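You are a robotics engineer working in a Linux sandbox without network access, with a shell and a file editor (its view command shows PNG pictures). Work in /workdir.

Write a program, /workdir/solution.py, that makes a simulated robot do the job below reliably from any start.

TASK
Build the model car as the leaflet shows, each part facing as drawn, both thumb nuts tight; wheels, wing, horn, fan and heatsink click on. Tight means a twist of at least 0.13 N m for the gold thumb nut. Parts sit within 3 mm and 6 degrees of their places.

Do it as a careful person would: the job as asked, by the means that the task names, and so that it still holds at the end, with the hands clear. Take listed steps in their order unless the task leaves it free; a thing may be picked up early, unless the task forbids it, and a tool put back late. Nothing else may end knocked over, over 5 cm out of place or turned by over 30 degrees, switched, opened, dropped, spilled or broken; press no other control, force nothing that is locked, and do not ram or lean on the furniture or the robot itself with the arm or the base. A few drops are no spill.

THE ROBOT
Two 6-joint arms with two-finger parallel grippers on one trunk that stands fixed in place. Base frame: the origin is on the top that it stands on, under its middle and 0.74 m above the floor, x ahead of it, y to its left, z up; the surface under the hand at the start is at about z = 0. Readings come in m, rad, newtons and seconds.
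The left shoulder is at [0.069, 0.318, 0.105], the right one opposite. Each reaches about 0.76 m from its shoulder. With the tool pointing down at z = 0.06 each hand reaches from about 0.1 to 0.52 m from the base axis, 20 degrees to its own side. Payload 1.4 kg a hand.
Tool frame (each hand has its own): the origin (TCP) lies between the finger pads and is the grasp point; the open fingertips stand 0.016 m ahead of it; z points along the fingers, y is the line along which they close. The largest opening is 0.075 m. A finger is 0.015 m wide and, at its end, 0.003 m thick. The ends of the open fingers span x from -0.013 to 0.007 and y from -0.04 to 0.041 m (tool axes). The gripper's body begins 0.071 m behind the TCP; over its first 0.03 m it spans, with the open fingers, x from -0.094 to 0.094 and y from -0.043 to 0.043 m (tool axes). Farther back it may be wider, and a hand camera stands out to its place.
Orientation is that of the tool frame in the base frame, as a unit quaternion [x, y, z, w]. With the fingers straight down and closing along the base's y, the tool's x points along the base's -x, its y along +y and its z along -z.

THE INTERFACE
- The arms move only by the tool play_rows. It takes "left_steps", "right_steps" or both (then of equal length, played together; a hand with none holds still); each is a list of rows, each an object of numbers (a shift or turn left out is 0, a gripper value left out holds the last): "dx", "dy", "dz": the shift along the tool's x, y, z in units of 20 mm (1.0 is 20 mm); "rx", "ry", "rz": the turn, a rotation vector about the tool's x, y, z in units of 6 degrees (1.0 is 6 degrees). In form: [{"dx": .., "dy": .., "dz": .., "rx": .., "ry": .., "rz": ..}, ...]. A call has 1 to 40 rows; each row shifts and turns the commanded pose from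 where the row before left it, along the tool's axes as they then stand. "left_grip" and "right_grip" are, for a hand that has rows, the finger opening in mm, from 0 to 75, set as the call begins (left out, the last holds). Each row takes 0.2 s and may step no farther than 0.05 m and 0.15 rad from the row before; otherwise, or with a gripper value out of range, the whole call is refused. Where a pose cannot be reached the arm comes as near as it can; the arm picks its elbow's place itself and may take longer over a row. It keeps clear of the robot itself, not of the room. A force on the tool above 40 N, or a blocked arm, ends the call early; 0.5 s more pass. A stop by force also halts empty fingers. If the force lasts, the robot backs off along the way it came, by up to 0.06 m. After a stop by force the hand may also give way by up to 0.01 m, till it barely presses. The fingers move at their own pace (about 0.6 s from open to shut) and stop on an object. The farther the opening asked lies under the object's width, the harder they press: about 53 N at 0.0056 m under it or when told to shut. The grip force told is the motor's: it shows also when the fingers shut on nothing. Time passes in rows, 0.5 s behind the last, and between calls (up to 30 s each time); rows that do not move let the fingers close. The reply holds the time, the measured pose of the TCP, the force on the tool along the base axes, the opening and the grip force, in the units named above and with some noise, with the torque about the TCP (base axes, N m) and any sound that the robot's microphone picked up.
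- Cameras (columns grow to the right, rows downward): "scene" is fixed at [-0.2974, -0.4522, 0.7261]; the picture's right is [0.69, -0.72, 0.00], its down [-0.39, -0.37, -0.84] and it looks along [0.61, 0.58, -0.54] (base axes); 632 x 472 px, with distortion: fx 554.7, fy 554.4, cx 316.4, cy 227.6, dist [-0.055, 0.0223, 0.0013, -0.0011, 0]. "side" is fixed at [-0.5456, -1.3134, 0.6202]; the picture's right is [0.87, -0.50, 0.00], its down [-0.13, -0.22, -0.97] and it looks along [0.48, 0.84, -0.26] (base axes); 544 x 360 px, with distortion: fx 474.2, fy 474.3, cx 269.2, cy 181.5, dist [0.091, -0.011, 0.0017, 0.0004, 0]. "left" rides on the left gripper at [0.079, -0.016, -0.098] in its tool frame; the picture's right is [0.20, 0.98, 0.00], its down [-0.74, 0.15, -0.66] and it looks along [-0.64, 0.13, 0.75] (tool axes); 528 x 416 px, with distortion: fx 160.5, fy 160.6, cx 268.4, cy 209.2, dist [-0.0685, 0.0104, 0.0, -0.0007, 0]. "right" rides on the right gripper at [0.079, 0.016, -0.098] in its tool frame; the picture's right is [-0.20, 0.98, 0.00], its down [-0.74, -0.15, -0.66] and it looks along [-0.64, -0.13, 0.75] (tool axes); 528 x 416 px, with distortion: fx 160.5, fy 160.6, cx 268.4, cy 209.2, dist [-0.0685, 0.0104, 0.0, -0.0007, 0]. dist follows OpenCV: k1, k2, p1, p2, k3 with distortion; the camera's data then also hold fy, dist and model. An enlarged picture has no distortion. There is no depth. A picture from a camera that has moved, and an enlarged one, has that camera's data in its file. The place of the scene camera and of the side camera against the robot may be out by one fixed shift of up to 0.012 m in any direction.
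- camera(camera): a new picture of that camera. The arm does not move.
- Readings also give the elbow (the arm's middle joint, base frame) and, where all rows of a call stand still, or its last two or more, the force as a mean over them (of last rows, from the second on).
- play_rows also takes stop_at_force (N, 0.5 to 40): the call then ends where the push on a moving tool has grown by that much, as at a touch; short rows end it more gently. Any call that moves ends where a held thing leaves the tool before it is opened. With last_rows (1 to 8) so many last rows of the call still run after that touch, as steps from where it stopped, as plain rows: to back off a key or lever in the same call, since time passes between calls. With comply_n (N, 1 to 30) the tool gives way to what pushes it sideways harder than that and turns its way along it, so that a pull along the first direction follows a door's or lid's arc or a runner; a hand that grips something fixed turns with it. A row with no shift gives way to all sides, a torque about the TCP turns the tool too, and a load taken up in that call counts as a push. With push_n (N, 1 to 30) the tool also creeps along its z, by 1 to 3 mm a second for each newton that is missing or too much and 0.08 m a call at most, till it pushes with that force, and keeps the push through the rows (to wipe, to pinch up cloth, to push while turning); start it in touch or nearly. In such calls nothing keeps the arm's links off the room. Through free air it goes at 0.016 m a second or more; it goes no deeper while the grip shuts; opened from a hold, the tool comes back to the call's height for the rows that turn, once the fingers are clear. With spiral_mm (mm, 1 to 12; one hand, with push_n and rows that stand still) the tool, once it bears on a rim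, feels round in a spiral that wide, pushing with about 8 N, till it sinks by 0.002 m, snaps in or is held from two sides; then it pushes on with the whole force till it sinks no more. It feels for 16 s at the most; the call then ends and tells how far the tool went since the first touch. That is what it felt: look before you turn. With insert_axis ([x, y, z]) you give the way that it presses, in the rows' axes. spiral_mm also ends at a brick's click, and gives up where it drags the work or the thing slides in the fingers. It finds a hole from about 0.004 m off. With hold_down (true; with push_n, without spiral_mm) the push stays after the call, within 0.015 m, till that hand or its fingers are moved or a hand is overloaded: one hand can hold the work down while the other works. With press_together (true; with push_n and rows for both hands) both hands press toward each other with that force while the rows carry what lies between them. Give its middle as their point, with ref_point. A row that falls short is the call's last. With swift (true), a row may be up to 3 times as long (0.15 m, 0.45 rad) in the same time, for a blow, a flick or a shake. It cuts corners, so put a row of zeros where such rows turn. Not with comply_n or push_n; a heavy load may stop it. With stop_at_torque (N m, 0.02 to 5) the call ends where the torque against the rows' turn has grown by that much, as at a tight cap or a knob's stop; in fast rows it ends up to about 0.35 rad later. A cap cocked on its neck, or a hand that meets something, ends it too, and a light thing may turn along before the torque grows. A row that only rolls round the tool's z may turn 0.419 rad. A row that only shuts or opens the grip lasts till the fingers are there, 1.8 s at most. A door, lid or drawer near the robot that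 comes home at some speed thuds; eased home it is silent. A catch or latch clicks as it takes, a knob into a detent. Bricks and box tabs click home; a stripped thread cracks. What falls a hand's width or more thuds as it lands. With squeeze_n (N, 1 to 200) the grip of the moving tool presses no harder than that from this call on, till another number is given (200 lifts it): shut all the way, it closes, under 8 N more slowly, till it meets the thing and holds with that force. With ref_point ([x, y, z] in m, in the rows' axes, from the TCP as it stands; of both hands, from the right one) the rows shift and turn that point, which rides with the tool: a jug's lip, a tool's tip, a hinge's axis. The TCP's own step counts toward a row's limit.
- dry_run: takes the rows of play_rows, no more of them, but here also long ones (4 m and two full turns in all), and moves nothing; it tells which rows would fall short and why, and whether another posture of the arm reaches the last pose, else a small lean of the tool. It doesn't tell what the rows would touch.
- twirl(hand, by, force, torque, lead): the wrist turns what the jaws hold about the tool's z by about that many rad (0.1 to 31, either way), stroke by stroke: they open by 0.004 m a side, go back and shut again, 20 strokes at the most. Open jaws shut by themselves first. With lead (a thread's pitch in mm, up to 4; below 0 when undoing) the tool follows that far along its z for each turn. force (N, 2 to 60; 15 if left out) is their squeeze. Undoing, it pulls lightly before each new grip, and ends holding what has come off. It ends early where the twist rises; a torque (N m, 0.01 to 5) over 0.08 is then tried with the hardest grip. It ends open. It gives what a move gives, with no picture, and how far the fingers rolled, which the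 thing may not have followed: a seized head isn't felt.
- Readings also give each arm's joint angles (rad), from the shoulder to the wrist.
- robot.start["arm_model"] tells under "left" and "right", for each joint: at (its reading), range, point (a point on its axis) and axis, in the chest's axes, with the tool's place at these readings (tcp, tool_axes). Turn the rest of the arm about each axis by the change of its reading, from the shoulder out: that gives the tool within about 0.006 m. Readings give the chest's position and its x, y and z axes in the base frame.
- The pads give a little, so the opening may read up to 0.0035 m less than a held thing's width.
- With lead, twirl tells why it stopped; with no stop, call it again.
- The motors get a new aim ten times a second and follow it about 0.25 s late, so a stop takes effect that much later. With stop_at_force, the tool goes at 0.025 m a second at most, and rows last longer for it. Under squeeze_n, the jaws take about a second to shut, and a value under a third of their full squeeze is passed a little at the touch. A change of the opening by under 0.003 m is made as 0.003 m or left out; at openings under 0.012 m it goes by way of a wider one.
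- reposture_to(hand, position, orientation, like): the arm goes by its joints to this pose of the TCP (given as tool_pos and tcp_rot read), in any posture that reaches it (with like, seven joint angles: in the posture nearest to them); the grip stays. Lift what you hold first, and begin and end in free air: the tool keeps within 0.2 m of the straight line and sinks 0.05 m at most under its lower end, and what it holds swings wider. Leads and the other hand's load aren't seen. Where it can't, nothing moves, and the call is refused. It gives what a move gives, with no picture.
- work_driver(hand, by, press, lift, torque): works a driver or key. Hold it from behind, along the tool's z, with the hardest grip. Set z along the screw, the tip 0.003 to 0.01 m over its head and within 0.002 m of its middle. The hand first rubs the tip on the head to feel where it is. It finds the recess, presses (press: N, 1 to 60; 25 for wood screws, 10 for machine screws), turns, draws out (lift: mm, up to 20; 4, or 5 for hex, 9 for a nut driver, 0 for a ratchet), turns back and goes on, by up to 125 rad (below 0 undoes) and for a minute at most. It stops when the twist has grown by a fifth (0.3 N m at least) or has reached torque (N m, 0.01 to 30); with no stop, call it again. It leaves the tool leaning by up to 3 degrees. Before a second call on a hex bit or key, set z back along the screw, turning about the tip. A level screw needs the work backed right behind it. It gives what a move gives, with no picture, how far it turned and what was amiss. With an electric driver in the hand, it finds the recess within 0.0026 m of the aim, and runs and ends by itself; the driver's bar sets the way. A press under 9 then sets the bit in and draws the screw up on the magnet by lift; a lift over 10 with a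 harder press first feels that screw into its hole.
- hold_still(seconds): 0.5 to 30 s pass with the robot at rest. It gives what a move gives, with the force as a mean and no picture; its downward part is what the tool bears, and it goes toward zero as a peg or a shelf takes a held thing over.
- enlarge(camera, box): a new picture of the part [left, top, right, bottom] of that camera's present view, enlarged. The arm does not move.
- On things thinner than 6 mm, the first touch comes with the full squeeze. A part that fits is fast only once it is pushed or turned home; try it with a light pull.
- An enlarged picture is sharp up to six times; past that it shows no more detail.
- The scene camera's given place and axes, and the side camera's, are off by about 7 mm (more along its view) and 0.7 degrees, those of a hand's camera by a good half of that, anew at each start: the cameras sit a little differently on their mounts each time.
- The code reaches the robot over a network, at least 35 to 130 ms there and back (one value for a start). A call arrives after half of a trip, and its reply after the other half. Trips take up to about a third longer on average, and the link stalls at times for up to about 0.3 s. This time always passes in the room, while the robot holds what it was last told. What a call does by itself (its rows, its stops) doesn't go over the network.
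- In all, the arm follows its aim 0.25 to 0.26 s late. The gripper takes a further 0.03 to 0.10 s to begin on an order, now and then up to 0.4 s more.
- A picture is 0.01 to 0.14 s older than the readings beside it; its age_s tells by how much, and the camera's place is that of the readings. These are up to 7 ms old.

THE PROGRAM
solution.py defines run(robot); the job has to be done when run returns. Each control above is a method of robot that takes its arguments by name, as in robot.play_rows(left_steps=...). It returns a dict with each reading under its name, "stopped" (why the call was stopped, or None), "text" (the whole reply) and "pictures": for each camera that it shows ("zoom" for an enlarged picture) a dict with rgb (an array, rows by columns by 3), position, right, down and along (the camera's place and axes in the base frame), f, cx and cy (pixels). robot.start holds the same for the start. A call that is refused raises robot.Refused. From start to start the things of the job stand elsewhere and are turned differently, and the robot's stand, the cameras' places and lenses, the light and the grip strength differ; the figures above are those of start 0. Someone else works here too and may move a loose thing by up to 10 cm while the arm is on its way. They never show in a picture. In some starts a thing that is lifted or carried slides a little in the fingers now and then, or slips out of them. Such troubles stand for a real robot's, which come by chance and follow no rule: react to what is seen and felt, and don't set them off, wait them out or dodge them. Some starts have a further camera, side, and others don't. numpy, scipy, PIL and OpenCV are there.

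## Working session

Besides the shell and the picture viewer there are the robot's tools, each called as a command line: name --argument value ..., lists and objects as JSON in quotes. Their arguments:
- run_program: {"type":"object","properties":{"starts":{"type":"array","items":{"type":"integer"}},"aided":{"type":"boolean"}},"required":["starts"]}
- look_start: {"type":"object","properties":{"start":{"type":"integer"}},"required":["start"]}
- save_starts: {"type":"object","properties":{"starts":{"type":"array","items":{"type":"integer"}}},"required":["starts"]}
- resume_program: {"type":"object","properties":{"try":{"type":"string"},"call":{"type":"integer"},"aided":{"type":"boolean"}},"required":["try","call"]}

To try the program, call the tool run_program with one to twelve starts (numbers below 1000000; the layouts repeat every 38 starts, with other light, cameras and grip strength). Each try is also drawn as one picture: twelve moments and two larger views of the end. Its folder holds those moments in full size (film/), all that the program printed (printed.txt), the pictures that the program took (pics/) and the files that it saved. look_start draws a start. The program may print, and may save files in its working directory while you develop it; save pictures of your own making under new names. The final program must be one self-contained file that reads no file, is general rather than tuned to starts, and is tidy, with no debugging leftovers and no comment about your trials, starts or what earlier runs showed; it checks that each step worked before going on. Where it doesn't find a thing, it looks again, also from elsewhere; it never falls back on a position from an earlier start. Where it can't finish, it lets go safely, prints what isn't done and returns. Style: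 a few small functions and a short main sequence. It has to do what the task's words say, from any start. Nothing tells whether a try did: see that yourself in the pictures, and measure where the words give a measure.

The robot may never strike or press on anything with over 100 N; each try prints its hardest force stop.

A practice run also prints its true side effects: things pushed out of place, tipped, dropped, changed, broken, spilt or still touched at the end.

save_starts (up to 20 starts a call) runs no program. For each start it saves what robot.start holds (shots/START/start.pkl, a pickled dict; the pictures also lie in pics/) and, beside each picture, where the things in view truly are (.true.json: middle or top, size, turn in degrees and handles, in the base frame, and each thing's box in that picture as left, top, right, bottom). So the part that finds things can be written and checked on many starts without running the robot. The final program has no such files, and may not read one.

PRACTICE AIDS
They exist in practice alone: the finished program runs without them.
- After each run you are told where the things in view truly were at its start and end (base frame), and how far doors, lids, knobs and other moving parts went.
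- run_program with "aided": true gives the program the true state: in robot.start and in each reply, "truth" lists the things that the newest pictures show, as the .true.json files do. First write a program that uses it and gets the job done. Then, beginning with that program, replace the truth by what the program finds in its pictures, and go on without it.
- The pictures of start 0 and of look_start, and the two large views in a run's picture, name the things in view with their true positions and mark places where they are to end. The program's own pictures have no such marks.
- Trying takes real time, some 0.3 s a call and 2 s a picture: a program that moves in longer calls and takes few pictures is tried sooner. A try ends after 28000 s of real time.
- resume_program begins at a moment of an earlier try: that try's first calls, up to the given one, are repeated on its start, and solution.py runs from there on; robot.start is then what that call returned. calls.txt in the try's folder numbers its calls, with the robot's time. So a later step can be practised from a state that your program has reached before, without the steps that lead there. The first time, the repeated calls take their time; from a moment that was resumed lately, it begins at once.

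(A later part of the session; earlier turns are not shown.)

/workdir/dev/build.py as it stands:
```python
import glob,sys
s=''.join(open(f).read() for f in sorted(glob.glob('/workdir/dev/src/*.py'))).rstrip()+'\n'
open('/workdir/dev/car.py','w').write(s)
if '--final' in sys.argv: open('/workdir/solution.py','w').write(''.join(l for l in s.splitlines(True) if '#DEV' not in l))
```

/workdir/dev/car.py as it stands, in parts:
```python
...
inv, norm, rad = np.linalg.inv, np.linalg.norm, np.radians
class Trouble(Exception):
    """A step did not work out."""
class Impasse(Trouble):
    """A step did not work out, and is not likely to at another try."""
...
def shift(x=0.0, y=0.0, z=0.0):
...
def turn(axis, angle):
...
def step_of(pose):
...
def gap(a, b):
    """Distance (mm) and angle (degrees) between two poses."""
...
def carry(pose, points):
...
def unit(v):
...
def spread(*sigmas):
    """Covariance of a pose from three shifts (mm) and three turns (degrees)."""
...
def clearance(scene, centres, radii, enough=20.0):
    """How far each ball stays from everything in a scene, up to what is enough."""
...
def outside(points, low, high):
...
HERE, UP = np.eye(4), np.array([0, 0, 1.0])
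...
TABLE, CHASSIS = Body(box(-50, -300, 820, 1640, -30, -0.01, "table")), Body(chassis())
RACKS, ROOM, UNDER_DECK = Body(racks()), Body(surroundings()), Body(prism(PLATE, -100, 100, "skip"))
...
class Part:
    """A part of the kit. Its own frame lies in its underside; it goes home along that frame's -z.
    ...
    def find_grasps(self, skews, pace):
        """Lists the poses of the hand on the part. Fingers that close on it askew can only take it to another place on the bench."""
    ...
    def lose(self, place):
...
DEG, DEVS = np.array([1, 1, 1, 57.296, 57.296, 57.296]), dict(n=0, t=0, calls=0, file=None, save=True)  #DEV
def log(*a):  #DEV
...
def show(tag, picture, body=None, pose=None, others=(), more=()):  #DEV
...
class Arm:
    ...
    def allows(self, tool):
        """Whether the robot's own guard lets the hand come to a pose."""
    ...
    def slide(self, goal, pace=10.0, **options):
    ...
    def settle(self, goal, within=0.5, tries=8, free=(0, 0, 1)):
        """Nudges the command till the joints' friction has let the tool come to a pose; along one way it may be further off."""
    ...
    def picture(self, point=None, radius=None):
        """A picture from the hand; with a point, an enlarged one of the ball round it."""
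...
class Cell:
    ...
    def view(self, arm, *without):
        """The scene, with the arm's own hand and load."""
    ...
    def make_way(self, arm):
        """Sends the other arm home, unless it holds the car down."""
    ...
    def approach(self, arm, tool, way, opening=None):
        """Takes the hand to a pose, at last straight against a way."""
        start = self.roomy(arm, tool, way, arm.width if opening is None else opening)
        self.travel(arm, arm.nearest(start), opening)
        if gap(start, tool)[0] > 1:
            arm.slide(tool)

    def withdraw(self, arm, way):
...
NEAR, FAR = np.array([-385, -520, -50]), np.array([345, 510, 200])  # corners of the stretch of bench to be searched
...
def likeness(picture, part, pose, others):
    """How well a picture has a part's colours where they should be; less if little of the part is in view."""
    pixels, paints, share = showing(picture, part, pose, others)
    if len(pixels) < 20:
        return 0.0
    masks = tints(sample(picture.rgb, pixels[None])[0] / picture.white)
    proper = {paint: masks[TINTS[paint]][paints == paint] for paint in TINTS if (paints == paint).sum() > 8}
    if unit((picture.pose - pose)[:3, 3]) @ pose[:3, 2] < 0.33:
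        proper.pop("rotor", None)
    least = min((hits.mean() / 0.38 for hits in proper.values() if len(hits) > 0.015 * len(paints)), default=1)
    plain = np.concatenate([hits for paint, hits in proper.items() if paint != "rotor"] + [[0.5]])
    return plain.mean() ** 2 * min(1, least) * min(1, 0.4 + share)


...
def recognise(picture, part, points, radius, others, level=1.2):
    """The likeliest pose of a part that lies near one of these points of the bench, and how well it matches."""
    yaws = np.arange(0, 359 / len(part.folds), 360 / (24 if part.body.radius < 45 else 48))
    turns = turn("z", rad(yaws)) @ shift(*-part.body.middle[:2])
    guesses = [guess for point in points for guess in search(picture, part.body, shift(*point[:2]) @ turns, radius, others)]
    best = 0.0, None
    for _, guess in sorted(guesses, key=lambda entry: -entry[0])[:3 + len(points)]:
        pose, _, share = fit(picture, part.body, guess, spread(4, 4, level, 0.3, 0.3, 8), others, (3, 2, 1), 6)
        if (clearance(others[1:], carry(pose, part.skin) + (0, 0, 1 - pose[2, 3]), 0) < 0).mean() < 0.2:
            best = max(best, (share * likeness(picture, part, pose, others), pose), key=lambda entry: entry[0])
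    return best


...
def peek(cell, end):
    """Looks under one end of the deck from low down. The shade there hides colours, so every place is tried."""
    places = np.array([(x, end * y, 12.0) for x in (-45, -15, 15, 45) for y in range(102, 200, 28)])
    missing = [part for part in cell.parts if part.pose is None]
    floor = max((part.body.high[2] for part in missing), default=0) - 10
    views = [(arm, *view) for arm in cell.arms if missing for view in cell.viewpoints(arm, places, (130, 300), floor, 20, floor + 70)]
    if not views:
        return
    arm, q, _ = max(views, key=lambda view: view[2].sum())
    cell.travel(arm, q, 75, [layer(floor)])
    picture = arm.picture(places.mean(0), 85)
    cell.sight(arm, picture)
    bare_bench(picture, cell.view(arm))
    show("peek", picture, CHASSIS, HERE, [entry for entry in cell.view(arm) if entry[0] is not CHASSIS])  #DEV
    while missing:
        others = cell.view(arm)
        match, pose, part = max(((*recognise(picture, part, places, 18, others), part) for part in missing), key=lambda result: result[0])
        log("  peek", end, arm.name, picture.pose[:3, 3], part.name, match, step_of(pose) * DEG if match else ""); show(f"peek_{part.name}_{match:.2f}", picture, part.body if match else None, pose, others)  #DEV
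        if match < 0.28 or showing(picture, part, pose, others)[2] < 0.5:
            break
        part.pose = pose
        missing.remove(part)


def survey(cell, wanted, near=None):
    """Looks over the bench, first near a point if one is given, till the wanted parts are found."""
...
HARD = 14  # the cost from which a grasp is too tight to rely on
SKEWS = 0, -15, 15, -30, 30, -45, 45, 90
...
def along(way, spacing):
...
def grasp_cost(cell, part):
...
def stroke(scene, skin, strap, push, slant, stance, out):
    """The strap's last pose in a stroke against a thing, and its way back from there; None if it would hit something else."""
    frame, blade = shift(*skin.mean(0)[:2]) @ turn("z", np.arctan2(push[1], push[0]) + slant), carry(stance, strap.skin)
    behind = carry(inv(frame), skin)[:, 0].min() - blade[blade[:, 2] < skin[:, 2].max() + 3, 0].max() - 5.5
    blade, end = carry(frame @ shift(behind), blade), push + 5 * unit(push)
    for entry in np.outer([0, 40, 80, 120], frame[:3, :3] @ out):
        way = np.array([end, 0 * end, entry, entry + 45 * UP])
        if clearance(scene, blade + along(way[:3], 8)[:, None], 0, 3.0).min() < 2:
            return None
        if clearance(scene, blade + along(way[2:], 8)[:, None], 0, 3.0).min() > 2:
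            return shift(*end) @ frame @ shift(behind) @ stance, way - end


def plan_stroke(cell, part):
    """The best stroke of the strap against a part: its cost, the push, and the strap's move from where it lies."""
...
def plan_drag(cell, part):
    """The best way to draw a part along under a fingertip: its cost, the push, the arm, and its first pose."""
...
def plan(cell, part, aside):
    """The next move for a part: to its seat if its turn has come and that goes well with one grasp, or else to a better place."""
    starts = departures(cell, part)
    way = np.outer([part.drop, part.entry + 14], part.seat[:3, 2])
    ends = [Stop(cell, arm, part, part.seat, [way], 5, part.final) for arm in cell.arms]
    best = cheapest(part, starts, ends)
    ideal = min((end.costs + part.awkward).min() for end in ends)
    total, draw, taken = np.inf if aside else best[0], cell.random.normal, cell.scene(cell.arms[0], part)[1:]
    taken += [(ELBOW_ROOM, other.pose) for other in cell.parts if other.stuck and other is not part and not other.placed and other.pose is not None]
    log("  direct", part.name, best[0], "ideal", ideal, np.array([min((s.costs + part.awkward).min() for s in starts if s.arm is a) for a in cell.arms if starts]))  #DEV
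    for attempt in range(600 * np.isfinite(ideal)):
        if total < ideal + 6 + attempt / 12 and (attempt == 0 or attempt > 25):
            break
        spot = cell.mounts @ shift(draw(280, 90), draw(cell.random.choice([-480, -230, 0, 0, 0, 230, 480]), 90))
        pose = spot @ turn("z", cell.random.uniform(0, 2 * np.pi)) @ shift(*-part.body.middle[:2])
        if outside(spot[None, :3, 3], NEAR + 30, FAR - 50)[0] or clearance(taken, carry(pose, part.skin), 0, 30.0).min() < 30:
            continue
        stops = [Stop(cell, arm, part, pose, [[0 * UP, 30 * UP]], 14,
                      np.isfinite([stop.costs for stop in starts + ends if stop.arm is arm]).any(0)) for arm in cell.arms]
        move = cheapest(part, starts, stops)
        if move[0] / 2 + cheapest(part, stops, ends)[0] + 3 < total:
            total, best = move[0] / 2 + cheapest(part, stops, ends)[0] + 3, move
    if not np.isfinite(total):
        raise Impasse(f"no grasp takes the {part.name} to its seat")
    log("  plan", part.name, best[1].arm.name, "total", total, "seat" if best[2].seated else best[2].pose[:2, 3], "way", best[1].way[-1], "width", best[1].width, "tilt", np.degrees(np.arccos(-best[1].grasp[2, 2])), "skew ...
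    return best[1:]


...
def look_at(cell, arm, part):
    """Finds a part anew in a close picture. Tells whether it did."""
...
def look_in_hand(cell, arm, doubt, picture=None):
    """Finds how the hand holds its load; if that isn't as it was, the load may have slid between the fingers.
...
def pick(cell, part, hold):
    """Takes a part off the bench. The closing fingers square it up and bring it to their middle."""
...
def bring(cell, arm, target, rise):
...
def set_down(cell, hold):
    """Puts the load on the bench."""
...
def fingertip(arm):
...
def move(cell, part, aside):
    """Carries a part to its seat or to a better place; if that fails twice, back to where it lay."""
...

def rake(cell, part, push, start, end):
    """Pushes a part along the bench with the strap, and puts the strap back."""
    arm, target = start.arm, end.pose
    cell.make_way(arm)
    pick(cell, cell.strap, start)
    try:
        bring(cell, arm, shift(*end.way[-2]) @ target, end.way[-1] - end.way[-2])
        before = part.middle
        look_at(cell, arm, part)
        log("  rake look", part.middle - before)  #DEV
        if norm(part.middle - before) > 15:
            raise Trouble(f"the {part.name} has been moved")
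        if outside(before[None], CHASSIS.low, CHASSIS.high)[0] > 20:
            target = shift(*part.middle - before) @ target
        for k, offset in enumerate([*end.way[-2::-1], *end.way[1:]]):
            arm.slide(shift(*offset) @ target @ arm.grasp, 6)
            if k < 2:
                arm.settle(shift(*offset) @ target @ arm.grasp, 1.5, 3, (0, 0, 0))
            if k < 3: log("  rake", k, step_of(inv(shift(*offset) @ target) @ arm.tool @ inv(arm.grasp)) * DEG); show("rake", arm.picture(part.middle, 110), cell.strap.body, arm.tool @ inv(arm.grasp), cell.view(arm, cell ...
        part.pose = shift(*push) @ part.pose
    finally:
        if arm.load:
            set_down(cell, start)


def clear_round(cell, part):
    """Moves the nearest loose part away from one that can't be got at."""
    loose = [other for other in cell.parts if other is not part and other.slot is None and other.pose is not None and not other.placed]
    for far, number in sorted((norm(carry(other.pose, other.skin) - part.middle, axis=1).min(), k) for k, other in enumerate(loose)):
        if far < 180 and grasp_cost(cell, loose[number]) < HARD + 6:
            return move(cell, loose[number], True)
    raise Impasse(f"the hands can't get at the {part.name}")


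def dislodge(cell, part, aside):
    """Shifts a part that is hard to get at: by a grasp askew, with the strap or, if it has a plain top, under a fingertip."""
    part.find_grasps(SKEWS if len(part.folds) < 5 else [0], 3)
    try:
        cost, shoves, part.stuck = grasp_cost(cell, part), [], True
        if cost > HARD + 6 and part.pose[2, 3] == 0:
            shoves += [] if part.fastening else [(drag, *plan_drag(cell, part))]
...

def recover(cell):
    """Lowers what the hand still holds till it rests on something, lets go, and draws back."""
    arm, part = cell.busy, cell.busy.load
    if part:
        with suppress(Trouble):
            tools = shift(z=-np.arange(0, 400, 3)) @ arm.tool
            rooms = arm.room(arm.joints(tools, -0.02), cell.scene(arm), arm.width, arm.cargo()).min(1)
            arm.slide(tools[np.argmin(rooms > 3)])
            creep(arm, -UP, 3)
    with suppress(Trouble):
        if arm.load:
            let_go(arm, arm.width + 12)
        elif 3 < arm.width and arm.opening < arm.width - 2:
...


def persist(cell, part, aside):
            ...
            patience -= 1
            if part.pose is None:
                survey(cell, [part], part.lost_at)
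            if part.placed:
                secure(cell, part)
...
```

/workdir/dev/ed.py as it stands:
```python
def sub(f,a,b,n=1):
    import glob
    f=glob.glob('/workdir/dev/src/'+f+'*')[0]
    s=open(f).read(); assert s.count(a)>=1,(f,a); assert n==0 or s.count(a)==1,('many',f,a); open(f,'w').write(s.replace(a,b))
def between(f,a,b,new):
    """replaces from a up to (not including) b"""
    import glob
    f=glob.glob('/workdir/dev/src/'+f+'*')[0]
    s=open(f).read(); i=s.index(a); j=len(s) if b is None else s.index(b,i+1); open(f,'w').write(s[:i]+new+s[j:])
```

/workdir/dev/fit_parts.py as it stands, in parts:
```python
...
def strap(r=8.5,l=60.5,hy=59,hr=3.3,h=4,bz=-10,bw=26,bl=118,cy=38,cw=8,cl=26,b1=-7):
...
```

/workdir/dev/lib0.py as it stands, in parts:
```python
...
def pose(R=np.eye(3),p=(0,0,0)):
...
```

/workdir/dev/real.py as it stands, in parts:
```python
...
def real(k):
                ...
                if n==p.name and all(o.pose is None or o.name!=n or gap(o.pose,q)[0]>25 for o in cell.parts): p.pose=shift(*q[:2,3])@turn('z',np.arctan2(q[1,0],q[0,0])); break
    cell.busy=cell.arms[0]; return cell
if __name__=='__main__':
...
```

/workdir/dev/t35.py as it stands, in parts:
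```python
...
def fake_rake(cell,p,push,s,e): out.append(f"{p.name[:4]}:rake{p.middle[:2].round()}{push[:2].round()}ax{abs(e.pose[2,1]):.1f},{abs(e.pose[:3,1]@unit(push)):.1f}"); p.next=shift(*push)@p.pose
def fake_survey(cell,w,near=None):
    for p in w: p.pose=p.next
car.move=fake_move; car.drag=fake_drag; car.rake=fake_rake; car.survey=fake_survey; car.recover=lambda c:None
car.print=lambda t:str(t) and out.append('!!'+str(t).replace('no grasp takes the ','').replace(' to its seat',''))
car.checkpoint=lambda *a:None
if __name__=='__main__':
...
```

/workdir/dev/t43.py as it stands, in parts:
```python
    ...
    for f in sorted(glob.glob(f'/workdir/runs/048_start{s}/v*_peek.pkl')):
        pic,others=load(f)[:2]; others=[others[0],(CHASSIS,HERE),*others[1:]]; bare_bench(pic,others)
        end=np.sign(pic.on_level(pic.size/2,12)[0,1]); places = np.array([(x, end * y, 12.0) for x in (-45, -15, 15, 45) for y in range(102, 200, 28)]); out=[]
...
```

```bash
cd /workdir/dev; export OMP_NUM_THREADS=1; sed -i 's/pic,others=load(f)\[:2\]/pic,_,others=load(f)/' t43.py; (python3 t43.py 194 202 209 224 > /tmp/r0.txt & python3 t43.py 225 227 195 204 216 197 > /tmp/r1.txt; wait); cat /tmp/r0.txt /tmp/r1.txt | sed 's/ FALSE/ F/g; s/| fan 0.0[0-9] F\( l[0-9.]*\)\?//; s/fan 0.0[0-9] F\( l[0-9.]*\)\? |//' | cut -c1-130 | grep -v "1 fan 0.[01]. F[ l0-9.]*$"
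```

```text
194 v066 1 fan 0.30 F l0.98
194 v069 -1 fan 0.15 F l0.70 | rece 0.40 e2 | rece 0.40 e2 l0.96 | heat 0.41 e0 | heat 0.41 e1 l0.88
194 v085 1 fan 0.22 F l0.94
194 v087 -1 fan 0.21 F l0.78 | rece 0.27 e2 | rece 0.27 e2 l0.61 | heat 0.50 e15 | heat 0.43 e0 l0.84
194 v090 1 fan 0.25 F l0.92
194 v092 -1 fan 0.24 F l0.84 | rece 0.33 e2 | rece 0.34 e10 l0.59 | heat 0.33 e3 | heat 0.19 e1 l0.45
202 v075 1 fan 0.76 e1 | fan 0.76 e1 l0.90
202 v077 -1 fan 0.30 e277 l0.92
202 v105 1 fan 0.78 e1 | fan 0.78 e0 l0.91
202 v107 -1 fan 0.16 e308 l0.68
202 v133 1 fan 0.67 e2 | fan 0.66 e5 l0.80
202 v135 -1 fan 0.31 e291 l0.93
202 v137 1 fan 0.68 e1 | fan 0.69 e1 l0.89
202 v139 -1 batt 0.50 e0 | batt 0.50 e1 l0.81 | fan 0.35 e275 l0.87
202 v142 1 fan 0.74 e2 | fan 0.76 e1 l0.90
202 v144 -1 batt 0.48 e1 | batt 0.49 e1 l0.80 | fan 0.40 e287 l0.90
209 v073 1 horn 0.17 e7 | horn 0.17 e7 l0.43  | thum 0.42 e4 | thum 0.39 e1 l0.69
209 v076 1 horn 0.39 e7 | horn 0.38 e8 l0.78 | fan 0.12 F l0.39 | thum 0.42 e4 | thum 0.41 e1 l0.74
209 v079 -1 fan 0.21 F l0.85
209 v084 -1 fan 0.42 F l0.88
224 v064 1 horn 0.47 e2 | horn 0.45 e1 l0.92 | fan 0.35 F l0.39
224 v067 -1 fan 0.22 F l0.71 | heat 0.47 e14 | heat 0.42 e19 l0.82
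224 v069 1 horn 0.42 e1 | horn 0.43 e1 l0.94 | fan 0.11 F l0.51
224 v072 -1 fan 0.28 F l0.89 | heat 0.50 e6 | heat 0.51 e6 l0.79
224 v075 1 horn 0.40 e1 | horn 0.39 e1 l0.88 | fan 0.13 F l0.51
224 v078 -1 fan 0.18 F l0.83 | heat 0.52 e6 | heat 0.51 e5 l0.78
225 v066 1 horn 0.36 e6 | horn 0.34 e8 l0.69 | fan 0.22 F l0.83
225 v068 1 thum 0.39 e1 | thum 0.40 e1 l0.92 | horn 0.34 e11 | horn 0.35 e8 l0.74 | fan 0.28 F l0.94
225 v071 -1 fan 0.36 F l0.96
225 v073 1 thum 0.40 e1 | thum 0.38 e1 l0.88 | horn 0.30 e11 | horn 0.32 e8 l0.65 | fan 0.22 F l0.83
225 v076 -1 fan 0.23 F l0.58
227 v060 1 thum 0.47 e1 | thum 0.48 e1 l0.76 | fan 0.27 F l0.71
227 v065 1 thum 0.41 e1 | thum 0.41 e1 l0.86 | fan 0.20 F l0.65
227 v068 -1 fan 0.31 F l0.93
195 v062 1 thum 0.50 e2 | thum 0.44 e1 l0.84 | fan 0.14 F l0.59
195 v064 1 thum 0.45 e1 | thum 0.43 e2 l0.72 | fan 0.20 F l0.64
195 v070 1 thum 0.42 e1 | thum 0.42 e2 l0.74 | fan 0.16 F l0.63
195 v073 -1 fan 0.29 F l0.88
204 v054 1 fan 0.26 F l0.82
204 v056 -1 horn 0.35 e1 | horn 0.35 e1 l0.82 | fan 0.12 F l0.49
204 v061 -1 horn 0.32 e4 | horn 0.32 e2 l0.77 | fan 0.32 F l0.66
204 v067 -1 horn 0.35 e1 | horn 0.34 e1 l0.83 | fan 0.15 F l0.61
216 v057 1 fan 0.24 F l0.47
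216 v059 -1 horn 0.39 e3 | horn 0.38 e1 l0.82 
216 v061 1 fan 0.53 F l0.82
216 v063 -1 horn 0.32 e2 | horn 0.32 e1 l0.69 | fan 0.15 F l0.65
216 v067 -1 horn 0.50 e1 | horn 0.52 e1 l0.88 | fan 0.19 F l0.67
197 v089 -1 heat 0.48 e18 | heat 0.44 e17 l0.64 | fan 0.34 F l0.78
197 v095 1 rece 0.27 e1 | rece 0.25 e1 l0.70 | fan 0.22 F l0.87
197 v097 -1 heat 0.26 e15 | heat 0.28 e0 l0.58 | fan 0.39 F l0.84
197 v099 -1 heat 0.00 F | heat 0.00 F 
197 v102 -1 heat 0.29 e8 | heat 0.34 e3 l0.70 | fan 0.27 F l0.63
```

```bash
cd /workdir/dev; export OMP_NUM_THREADS=1; python3 - <<'E'
from ed import *
sub('70','''    if unit((picture.pose - pose)[:3, 3]) @ pose[:3, 2] < 0.33:
        proper.pop("rotor", None)
    least = min((hits.mean() / 0.38 for hits in proper.values() if len(hits) > 0.015 * len(paints)), default=1)''','''    least = min((hits.mean() / 0.38 for hits in proper.values() if len(hits) > 0.015 * len(paints)), default=1)
    if "rotor" in proper and pose[2, 3] < 10 and clearance([(UNDER_DECK, HERE)], pose[None, :3, 3], 0)[0] < 0:
        least = 0.42  # in the deck's shade the rotor doesn't show, and everything looks black''')
sub('70','recognise(picture, part, places, 18, others), part)','recognise(picture, part, places, 18, others, 0.3), part)')
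sub('70','if match < 0.28 or showing','if match < 0.23 or showing')
sub('70','''    """The likeliest pose of a part that lies near one of these points of the bench, and how well it matches."""''','''    """The likeliest pose of a part that lies near one of these points and about level with the bench; and how well it matches."""''')
# strokes
sub('80','0].max() - 5.5','0].max() - 8')
sub('80','along(way[2:], 8)[:, None], 0, 3.0).min() > 2:','along(way[2:], 8)[:, None], 0, 7.0).min() > 6:')
sub('80','''        if outside(spot[None, :3, 3], NEAR + 30, FAR - 50)[0] or clearance(taken, carry(pose, part.skin), 0, 30.0).min() < 30:''','''        if outside(spot[None, :3, 3], NEAR + 30, FAR - 50)[0] or clearance(taken, carry(pose, part.skin), 0, 30.0).min() < min(30, 40 - attempt / 30):''')
sub('80','range(600 * np.isfinite(ideal))','range(900 * np.isfinite(ideal))')
sub('60','''        if gap(start, tool)[0] > 1:
            arm.slide(tool)
''','''        if gap(start, tool)[0] > 1 and not arm.slide(tool) and gap(arm.tool, tool)[0] > 12:
            raise Trouble(f"the {arm.name} arm was stopped on its way")
''')
between('90','def rake(','def recover(','''def rake(cell, part, push, start, end):
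    """Pushes a part along the bench with the strap, and puts the strap back."""
    arm, targets = start.arm, shift(*end.way[::-1].T) @ end.pose
    cell.make_way(arm)
    if not all(arm.allows(target @ end.grasp) for target in targets):
        arm.shunned.append(end.pose @ end.grasp)
        raise Trouble(f"the {arm.name} arm has no room for that stroke")
    pick(cell, cell.strap, start)
    try:
        bring(cell, arm, targets[0], UP)
        before = part.middle
        look_at(cell, arm, part)
        log("  rake look", part.middle - before)  #DEV
        if norm(part.middle - before) > 15:
            raise Trouble(f"the {part.name} has been moved")
        if outside(before[None], CHASSIS.low, CHASSIS.high)[0] > 20:
            targets = shift(*(part.middle - before)[:2]) @ targets
        tools = targets @ arm.grasp
        for k in 1, 2, 3:
            if arm.slide(tools[k], 6):
                arm.settle(tools[k], 1.5, 3 * (k < 3), (0, 0, 0))
            log("  rake", k, step_of(inv(targets[k]) @ arm.tool @ inv(arm.grasp)) * DEG); show("rake", arm.picture(part.middle, 110), cell.strap.body, arm.tool @ inv(arm.grasp), cell.view(arm, cell.strap))  #DEV
            if gap(arm.tool, tools[k])[0] > 10:
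                arm.shunned.append(end.pose @ end.grasp)
                break
        for tool in tools[k - 1::-1]:
            arm.slide(tool, 6)
        part.pose = shift(*push * (k == 3)) @ part.pose
        look_in_hand(cell, arm, spread(1.5, 0.5, 1.5, 0.7, 4, 0.7))
    finally:
        if arm.load:
            set_down(cell, start)


def best_shove(cell, part):
    """The best way to shift a part without taking it: with the strap or, if it has a plain top, under a fingertip."""
    shoves = [] if part.fastening else [(drag, *plan_drag(cell, part))]
    shoves += [] if cell.strap.placed or cell.strap.pose is None else [(rake, *plan_stroke(cell, part))]
    return min(shoves if part.pose[2, 3] == 0 else [], key=lambda shove: shove[1], default=(None, np.inf))


def obstacle(cell, part, effort):
    """The loose part nearby, if any, without which a shove would take much less effort."""
    loose = [other for other in cell.parts if other is not part and other.slot is None and other.pose is not None and not other.placed]
    near = sorted((norm(carry(other.pose, other.skin) - part.middle, axis=1).min(), k) for k, other in enumerate(loose))
    best, worst = effort - 10, None
    for other in [loose[k] for far, k in near[:4] if far < 180 and best > 30 and grasp_cost(cell, loose[k]) < HARD + 6]:
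        pose, other.pose = other.pose, None
        eased, other.pose = min(best_shove(cell, part)[1], 55), pose
        best, worst = (eased - 3, other) if eased < best else (best, worst)
    return worst


def dislodge(cell, part, aside):
    """Shifts a part that is hard to get at: by a grasp askew or by a shove. What stands in the way is moved first."""
    part.find_grasps(SKEWS if len(part.folds) < 5 else [0], 3)
    try:
        cost, part.stuck = grasp_cost(cell, part), True
        shove, effort, *details = best_shove(cell, part) if cost > HARD + 6 else (None, np.inf)
        other = obstacle(cell, part, effort) if cost > 2 * HARD else None
        log("  dislodge", part.name, cost, effort, other and other.name)  #DEV
        if other:
            move(cell, other, True)
        elif effort < 3 * cost:
            shove(cell, part, *details)
            part.lose(part.middle)
        elif np.isfinite(cost):
            move(cell, part, aside)
        else:
            part.lose(part.middle)
            raise Impasse(f"the hands can't get at the {part.name}")
    finally:
        part.find_grasps([0], 12)


''')
sub('90','''            if part.pose is None:
                survey(cell, [part], part.lost_at)
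''','''            for lost in part, cell.strap:
                if lost.pose is None:
                    survey(cell, [lost], lost.lost_at)
''')
E
python3 build.py; python3 lint.py | grep -v "^unused "; rm /tmp/lay*.pkl; python3 - <<'E'
import re
s=open('t35.py').read()
s=s.replace("def fake_survey(cell,w,near=None):\n    for p in w: p.pose=p.next","def fake_survey(cell,w,near=None):\n    for p in w: p.pose=p.__dict__.pop('next',p.last)\n_l=Part.lose\ndef lose(s,pl): s.last=s.pose; _l(s,pl)\nPart.lose=lose")
open('t35.py','w').write(s)
s=open('real.py').read()
s=s.replace("    cell.busy=cell.arms[0]; return cell","    if k==12: cell.parts[5].pose=shift(31,133)@turn('z',.6)\n    cell.busy=cell.arms[0]; return cell")
open('real.py','w').write(s)
E
(python3 t35.py 4 5 7 10 12 14 15 18 19 22 > /tmp/r0.txt 2>&1 & python3 t35.py 24 25 26 28 29 30 31 33 34 35 36 37 > /tmp/r1.txt 2>&1; wait); cat /tmp/r0.txt /tmp/r1.txt | sed 's/  */ /g; s/\[ /[/g; s/\.\([] ]\)/\1/g' | cut -c1-300
```

```text
Still running in the background as job /tmp/bash_jobs.1000/0c8383ecd6cd (pid 17837).
```

```bash
sleep 120; cat /tmp/r0.txt /tmp/r1.txt | sed 's/  */ /g; s/\[ /[/g; s/\.\([] ]\)/\1/g' | cut -c1-300
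```

```text
4 28 rece:rake[28 -127][39 -10]ax0.0,0.0 rece:drag[67 -137][35 20] spee>k30 fan>k15 heat:rake[-45 -120][-100 0]ax0.0,0.0 LEFT []
5 58 batt>k15w50 spee> thum> thum:rake[-6 98][-135 36]ax0.0,0.4 LEFT []
7 182 rece:rake[-27 167][21 77]ax0.0,0.4 wing> batt> moto> serv> !!the hands can't get at the horn heat:rake[40 -156][35 -20]ax0.0,0.0 heat>k30w10 LEFT []
10 80 rece:rake[193 400][-20 -35]ax1.0,0.0 fan> !!the hands can't get at the receiver spee:drag[46 447][-70 -121] serv> spee> bump:rake[44 155][60 0]ax0.0,0.4 bump>k30 thum:rake[149 299][-36 -135]ax1.0,0.0 LEFT []
12 37 batt:rake[52 -164][40 0]ax0.0,0.4 fan:rake[31 133][80 0]ax1.0,0.3 LEFT []
14 47 batt>w10 horn:rake[-4 -100][-120 0]ax0.0,0.4 LEFT []
15 14 moto:rake[220 -263][20 -35]ax1.0,0.0 LEFT []
18 39 rece>k30w40 horn>k45 thum:rake[-32 -174][-71 71]ax0.0,0.4 LEFT []
19 138 thum> !!the hands can't get at the horn thum:rake[22 153][-26 97]ax0.0,0.4 LEFT []
22 52 bump>k15 bump> thum:rake[14 167][-16 58]ax0.0,0.4 LEFT []
24 10 horn:rake[72 104][14 -14]ax0.0,0.0 heat:rake[208 -245][-116 31]ax0.6,0.8 LEFT []
25 9 fan>k30 bump:drag[-58 151][36 135] LEFT []
26 43 spee>k15 wing> horn:rake[24 -131][60 0]ax0.0,0.4 horn>k30 LEFT []
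28 5 horn:rake[-18 137][116 31]ax0.0,0.4 LEFT []
29 13 spee:rake[8 169][77 21]ax0.0,0.0 bump:drag[126 457][-135 -36] bump>k15 LEFT []
30 65 serv:drag[274 228][-87 50] heat>k15w50 wing> thum:rake[-52 -125][-39 10]ax0.0,0.0 LEFT []
31 167 rece>k30 horn> wing> thum:rake[-26 -140][-31 -116]ax0.0,0.0 LEFT []
33 61 rece>k30 heat:rake[-23 -137][-97 26]ax0.0,0.0 horn> thum:rake[-27 134][-120 0]ax0.0,0.0 LEFT []
34 173 fan> horn:rake[-11 128][-116 31]ax0.0,0.4 serv> wing> heat:rake[30 -122][40 0]ax0.0,1.0 heat:rake[70 -122][-60 -104]ax0.3,1.0 LEFT []
35 120 serv> horn:rake[19 122][69 40]ax0.0,0.0 thum> thum:rake[-37 116][-69 40]ax0.0,0.4 LEFT []
36 42 serv>k15 rece>k15w50 heat:rake[-32 -169][-87 50]ax0.0,0.4 LEFT []
```

```bash
cd /workdir/dev; ls src; wc -l src/*; cat /tmp/bash_jobs.1000/0c8383ecd6cd/stdout | tail -40 | cut -c1-220; cat full
```

```text
10_geometry.py
20_kinematics.py
30_models.py
40_vision.py
45_dev.py
50_arm.py
60_cell.py
70_survey.py
80_plan.py
90_handle.py
   216 src/10_geometry.py
    32 src/20_kinematics.py
   160 src/30_models.py
   175 src/40_vision.py
    23 src/45_dev.py
   307 src/50_arm.py
   205 src/60_cell.py
   170 src/70_survey.py
   236 src/80_plan.py
   700 src/90_handle.py
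  2224 total
4 28 rece:rake[28 -127][39 -10]ax0.0,0.0 rece:drag[67 -137][35 20] spee>k30 fan>k15 heat:rake[-45 -120][-100 0]ax0.0,0.0 LEFT []
5 58 batt>k15w50 spee> thum> thum:rake[-6 98][-135 36]ax0.0,0.4 LEFT []
7 182 rece:rake[-27 167][21 77]ax0.0,0.4 wing> batt> moto> serv> !!the hands can't get at the horn heat:rake[40 -156][35 -20]ax0.0,0.0 heat>k30w10 LEFT []
10 80 rece:rake[193 400][-20 -35]ax1.0,0.0 fan> !!the hands can't get at the receiver spee:drag[46 447][-70 -121] serv> spee> bump:rake[44 155][60 0]ax0.0,0.4 bump>k30 thum:rake[149 299][-36 -135]ax1.0,0.0 LEFT []
12 37 batt:rake[52 -164][40 0]ax0.0,0.4 fan:rake[31 133][80 0]ax1.0,0.3 LEFT []
14 47 batt>w10 horn:rake[-4 -100][-120 0]ax0.0,0.4 LEFT []
15 14 moto:rake[220 -263][20 -35]ax1.0,0.0 LEFT []
18 39 rece>k30w40 horn>k45 thum:rake[-32 -174][-71 71]ax0.0,0.4 LEFT []
19 138 thum> !!the hands can't get at the horn thum:rake[22 153][-26 97]ax0.0,0.4 LEFT []
22 52 bump>k15 bump> thum:rake[14 167][-16 58]ax0.0,0.4 LEFT []
24 10 horn:rake[72 104][14 -14]ax0.0,0.0 heat:rake[208 -245][-116 31]ax0.6,0.8 LEFT []
25 9 fan>k30 bump:drag[-58 151][36 135] LEFT []
26 43 spee>k15 wing> horn:rake[24 -131][60 0]ax0.0,0.4 horn>k30 LEFT []
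28 5 horn:rake[-18 137][116 31]ax0.0,0.4 LEFT []
29 13 spee:rake[8 169][77 21]ax0.0,0.0 bump:drag[126 457][-135 -36] bump>k15 LEFT []
30 65 serv:drag[274 228][-87 50] heat>k15w50 wing> thum:rake[-52 -125][-39 10]ax0.0,0.0 LEFT []
31 167 rece>k30 horn> wing> thum:rake[-26 -140][-31 -116]ax0.0,0.0 LEFT []
33 61 rece>k30 heat:rake[-23 -137][-97 26]ax0.0,0.0 horn> thum:rake[-27 134][-120 0]ax0.0,0.0 LEFT []
34 173 fan> horn:rake[-11 128][-116 31]ax0.0,0.4 serv> wing> heat:rake[30 -122][40 0]ax0.0,1.0 heat:rake[70 -122][-60 -104]ax0.3,1.0 LEFT []
35 120 serv> horn:rake[19 122][69 40]ax0.0,0.0 thum> thum:rake[-37 116][-69 40]ax0.0,0.4 LEFT []
36 42 serv>k15 rece>k15w50 heat:rake[-32 -169][-87 50]ax0.0,0.4 LEFT []
37 73 bump> thum:rake[-3 153][-97 26]ax0.0,0.4 LEFT []
#!/bin/bash
# freezes the present build for a batch and writes a wrapper that runs it whole
cd /workdir; python3 dev/build.py; d=/tmp/frozen/$(date +%H%M%S); mkdir -p $d; cp dev/car.py dev/devrun.py $d; sed -i "s#sys.path.insert(0,'/workdir/dev')#sys.path.append('/workdir/dev')#" $d/devrun.py
cat > solution.py <<F
import sys; sys.path.insert(0,'$d')
from devrun import *
def run(robot): guard(full,robot)
F
```

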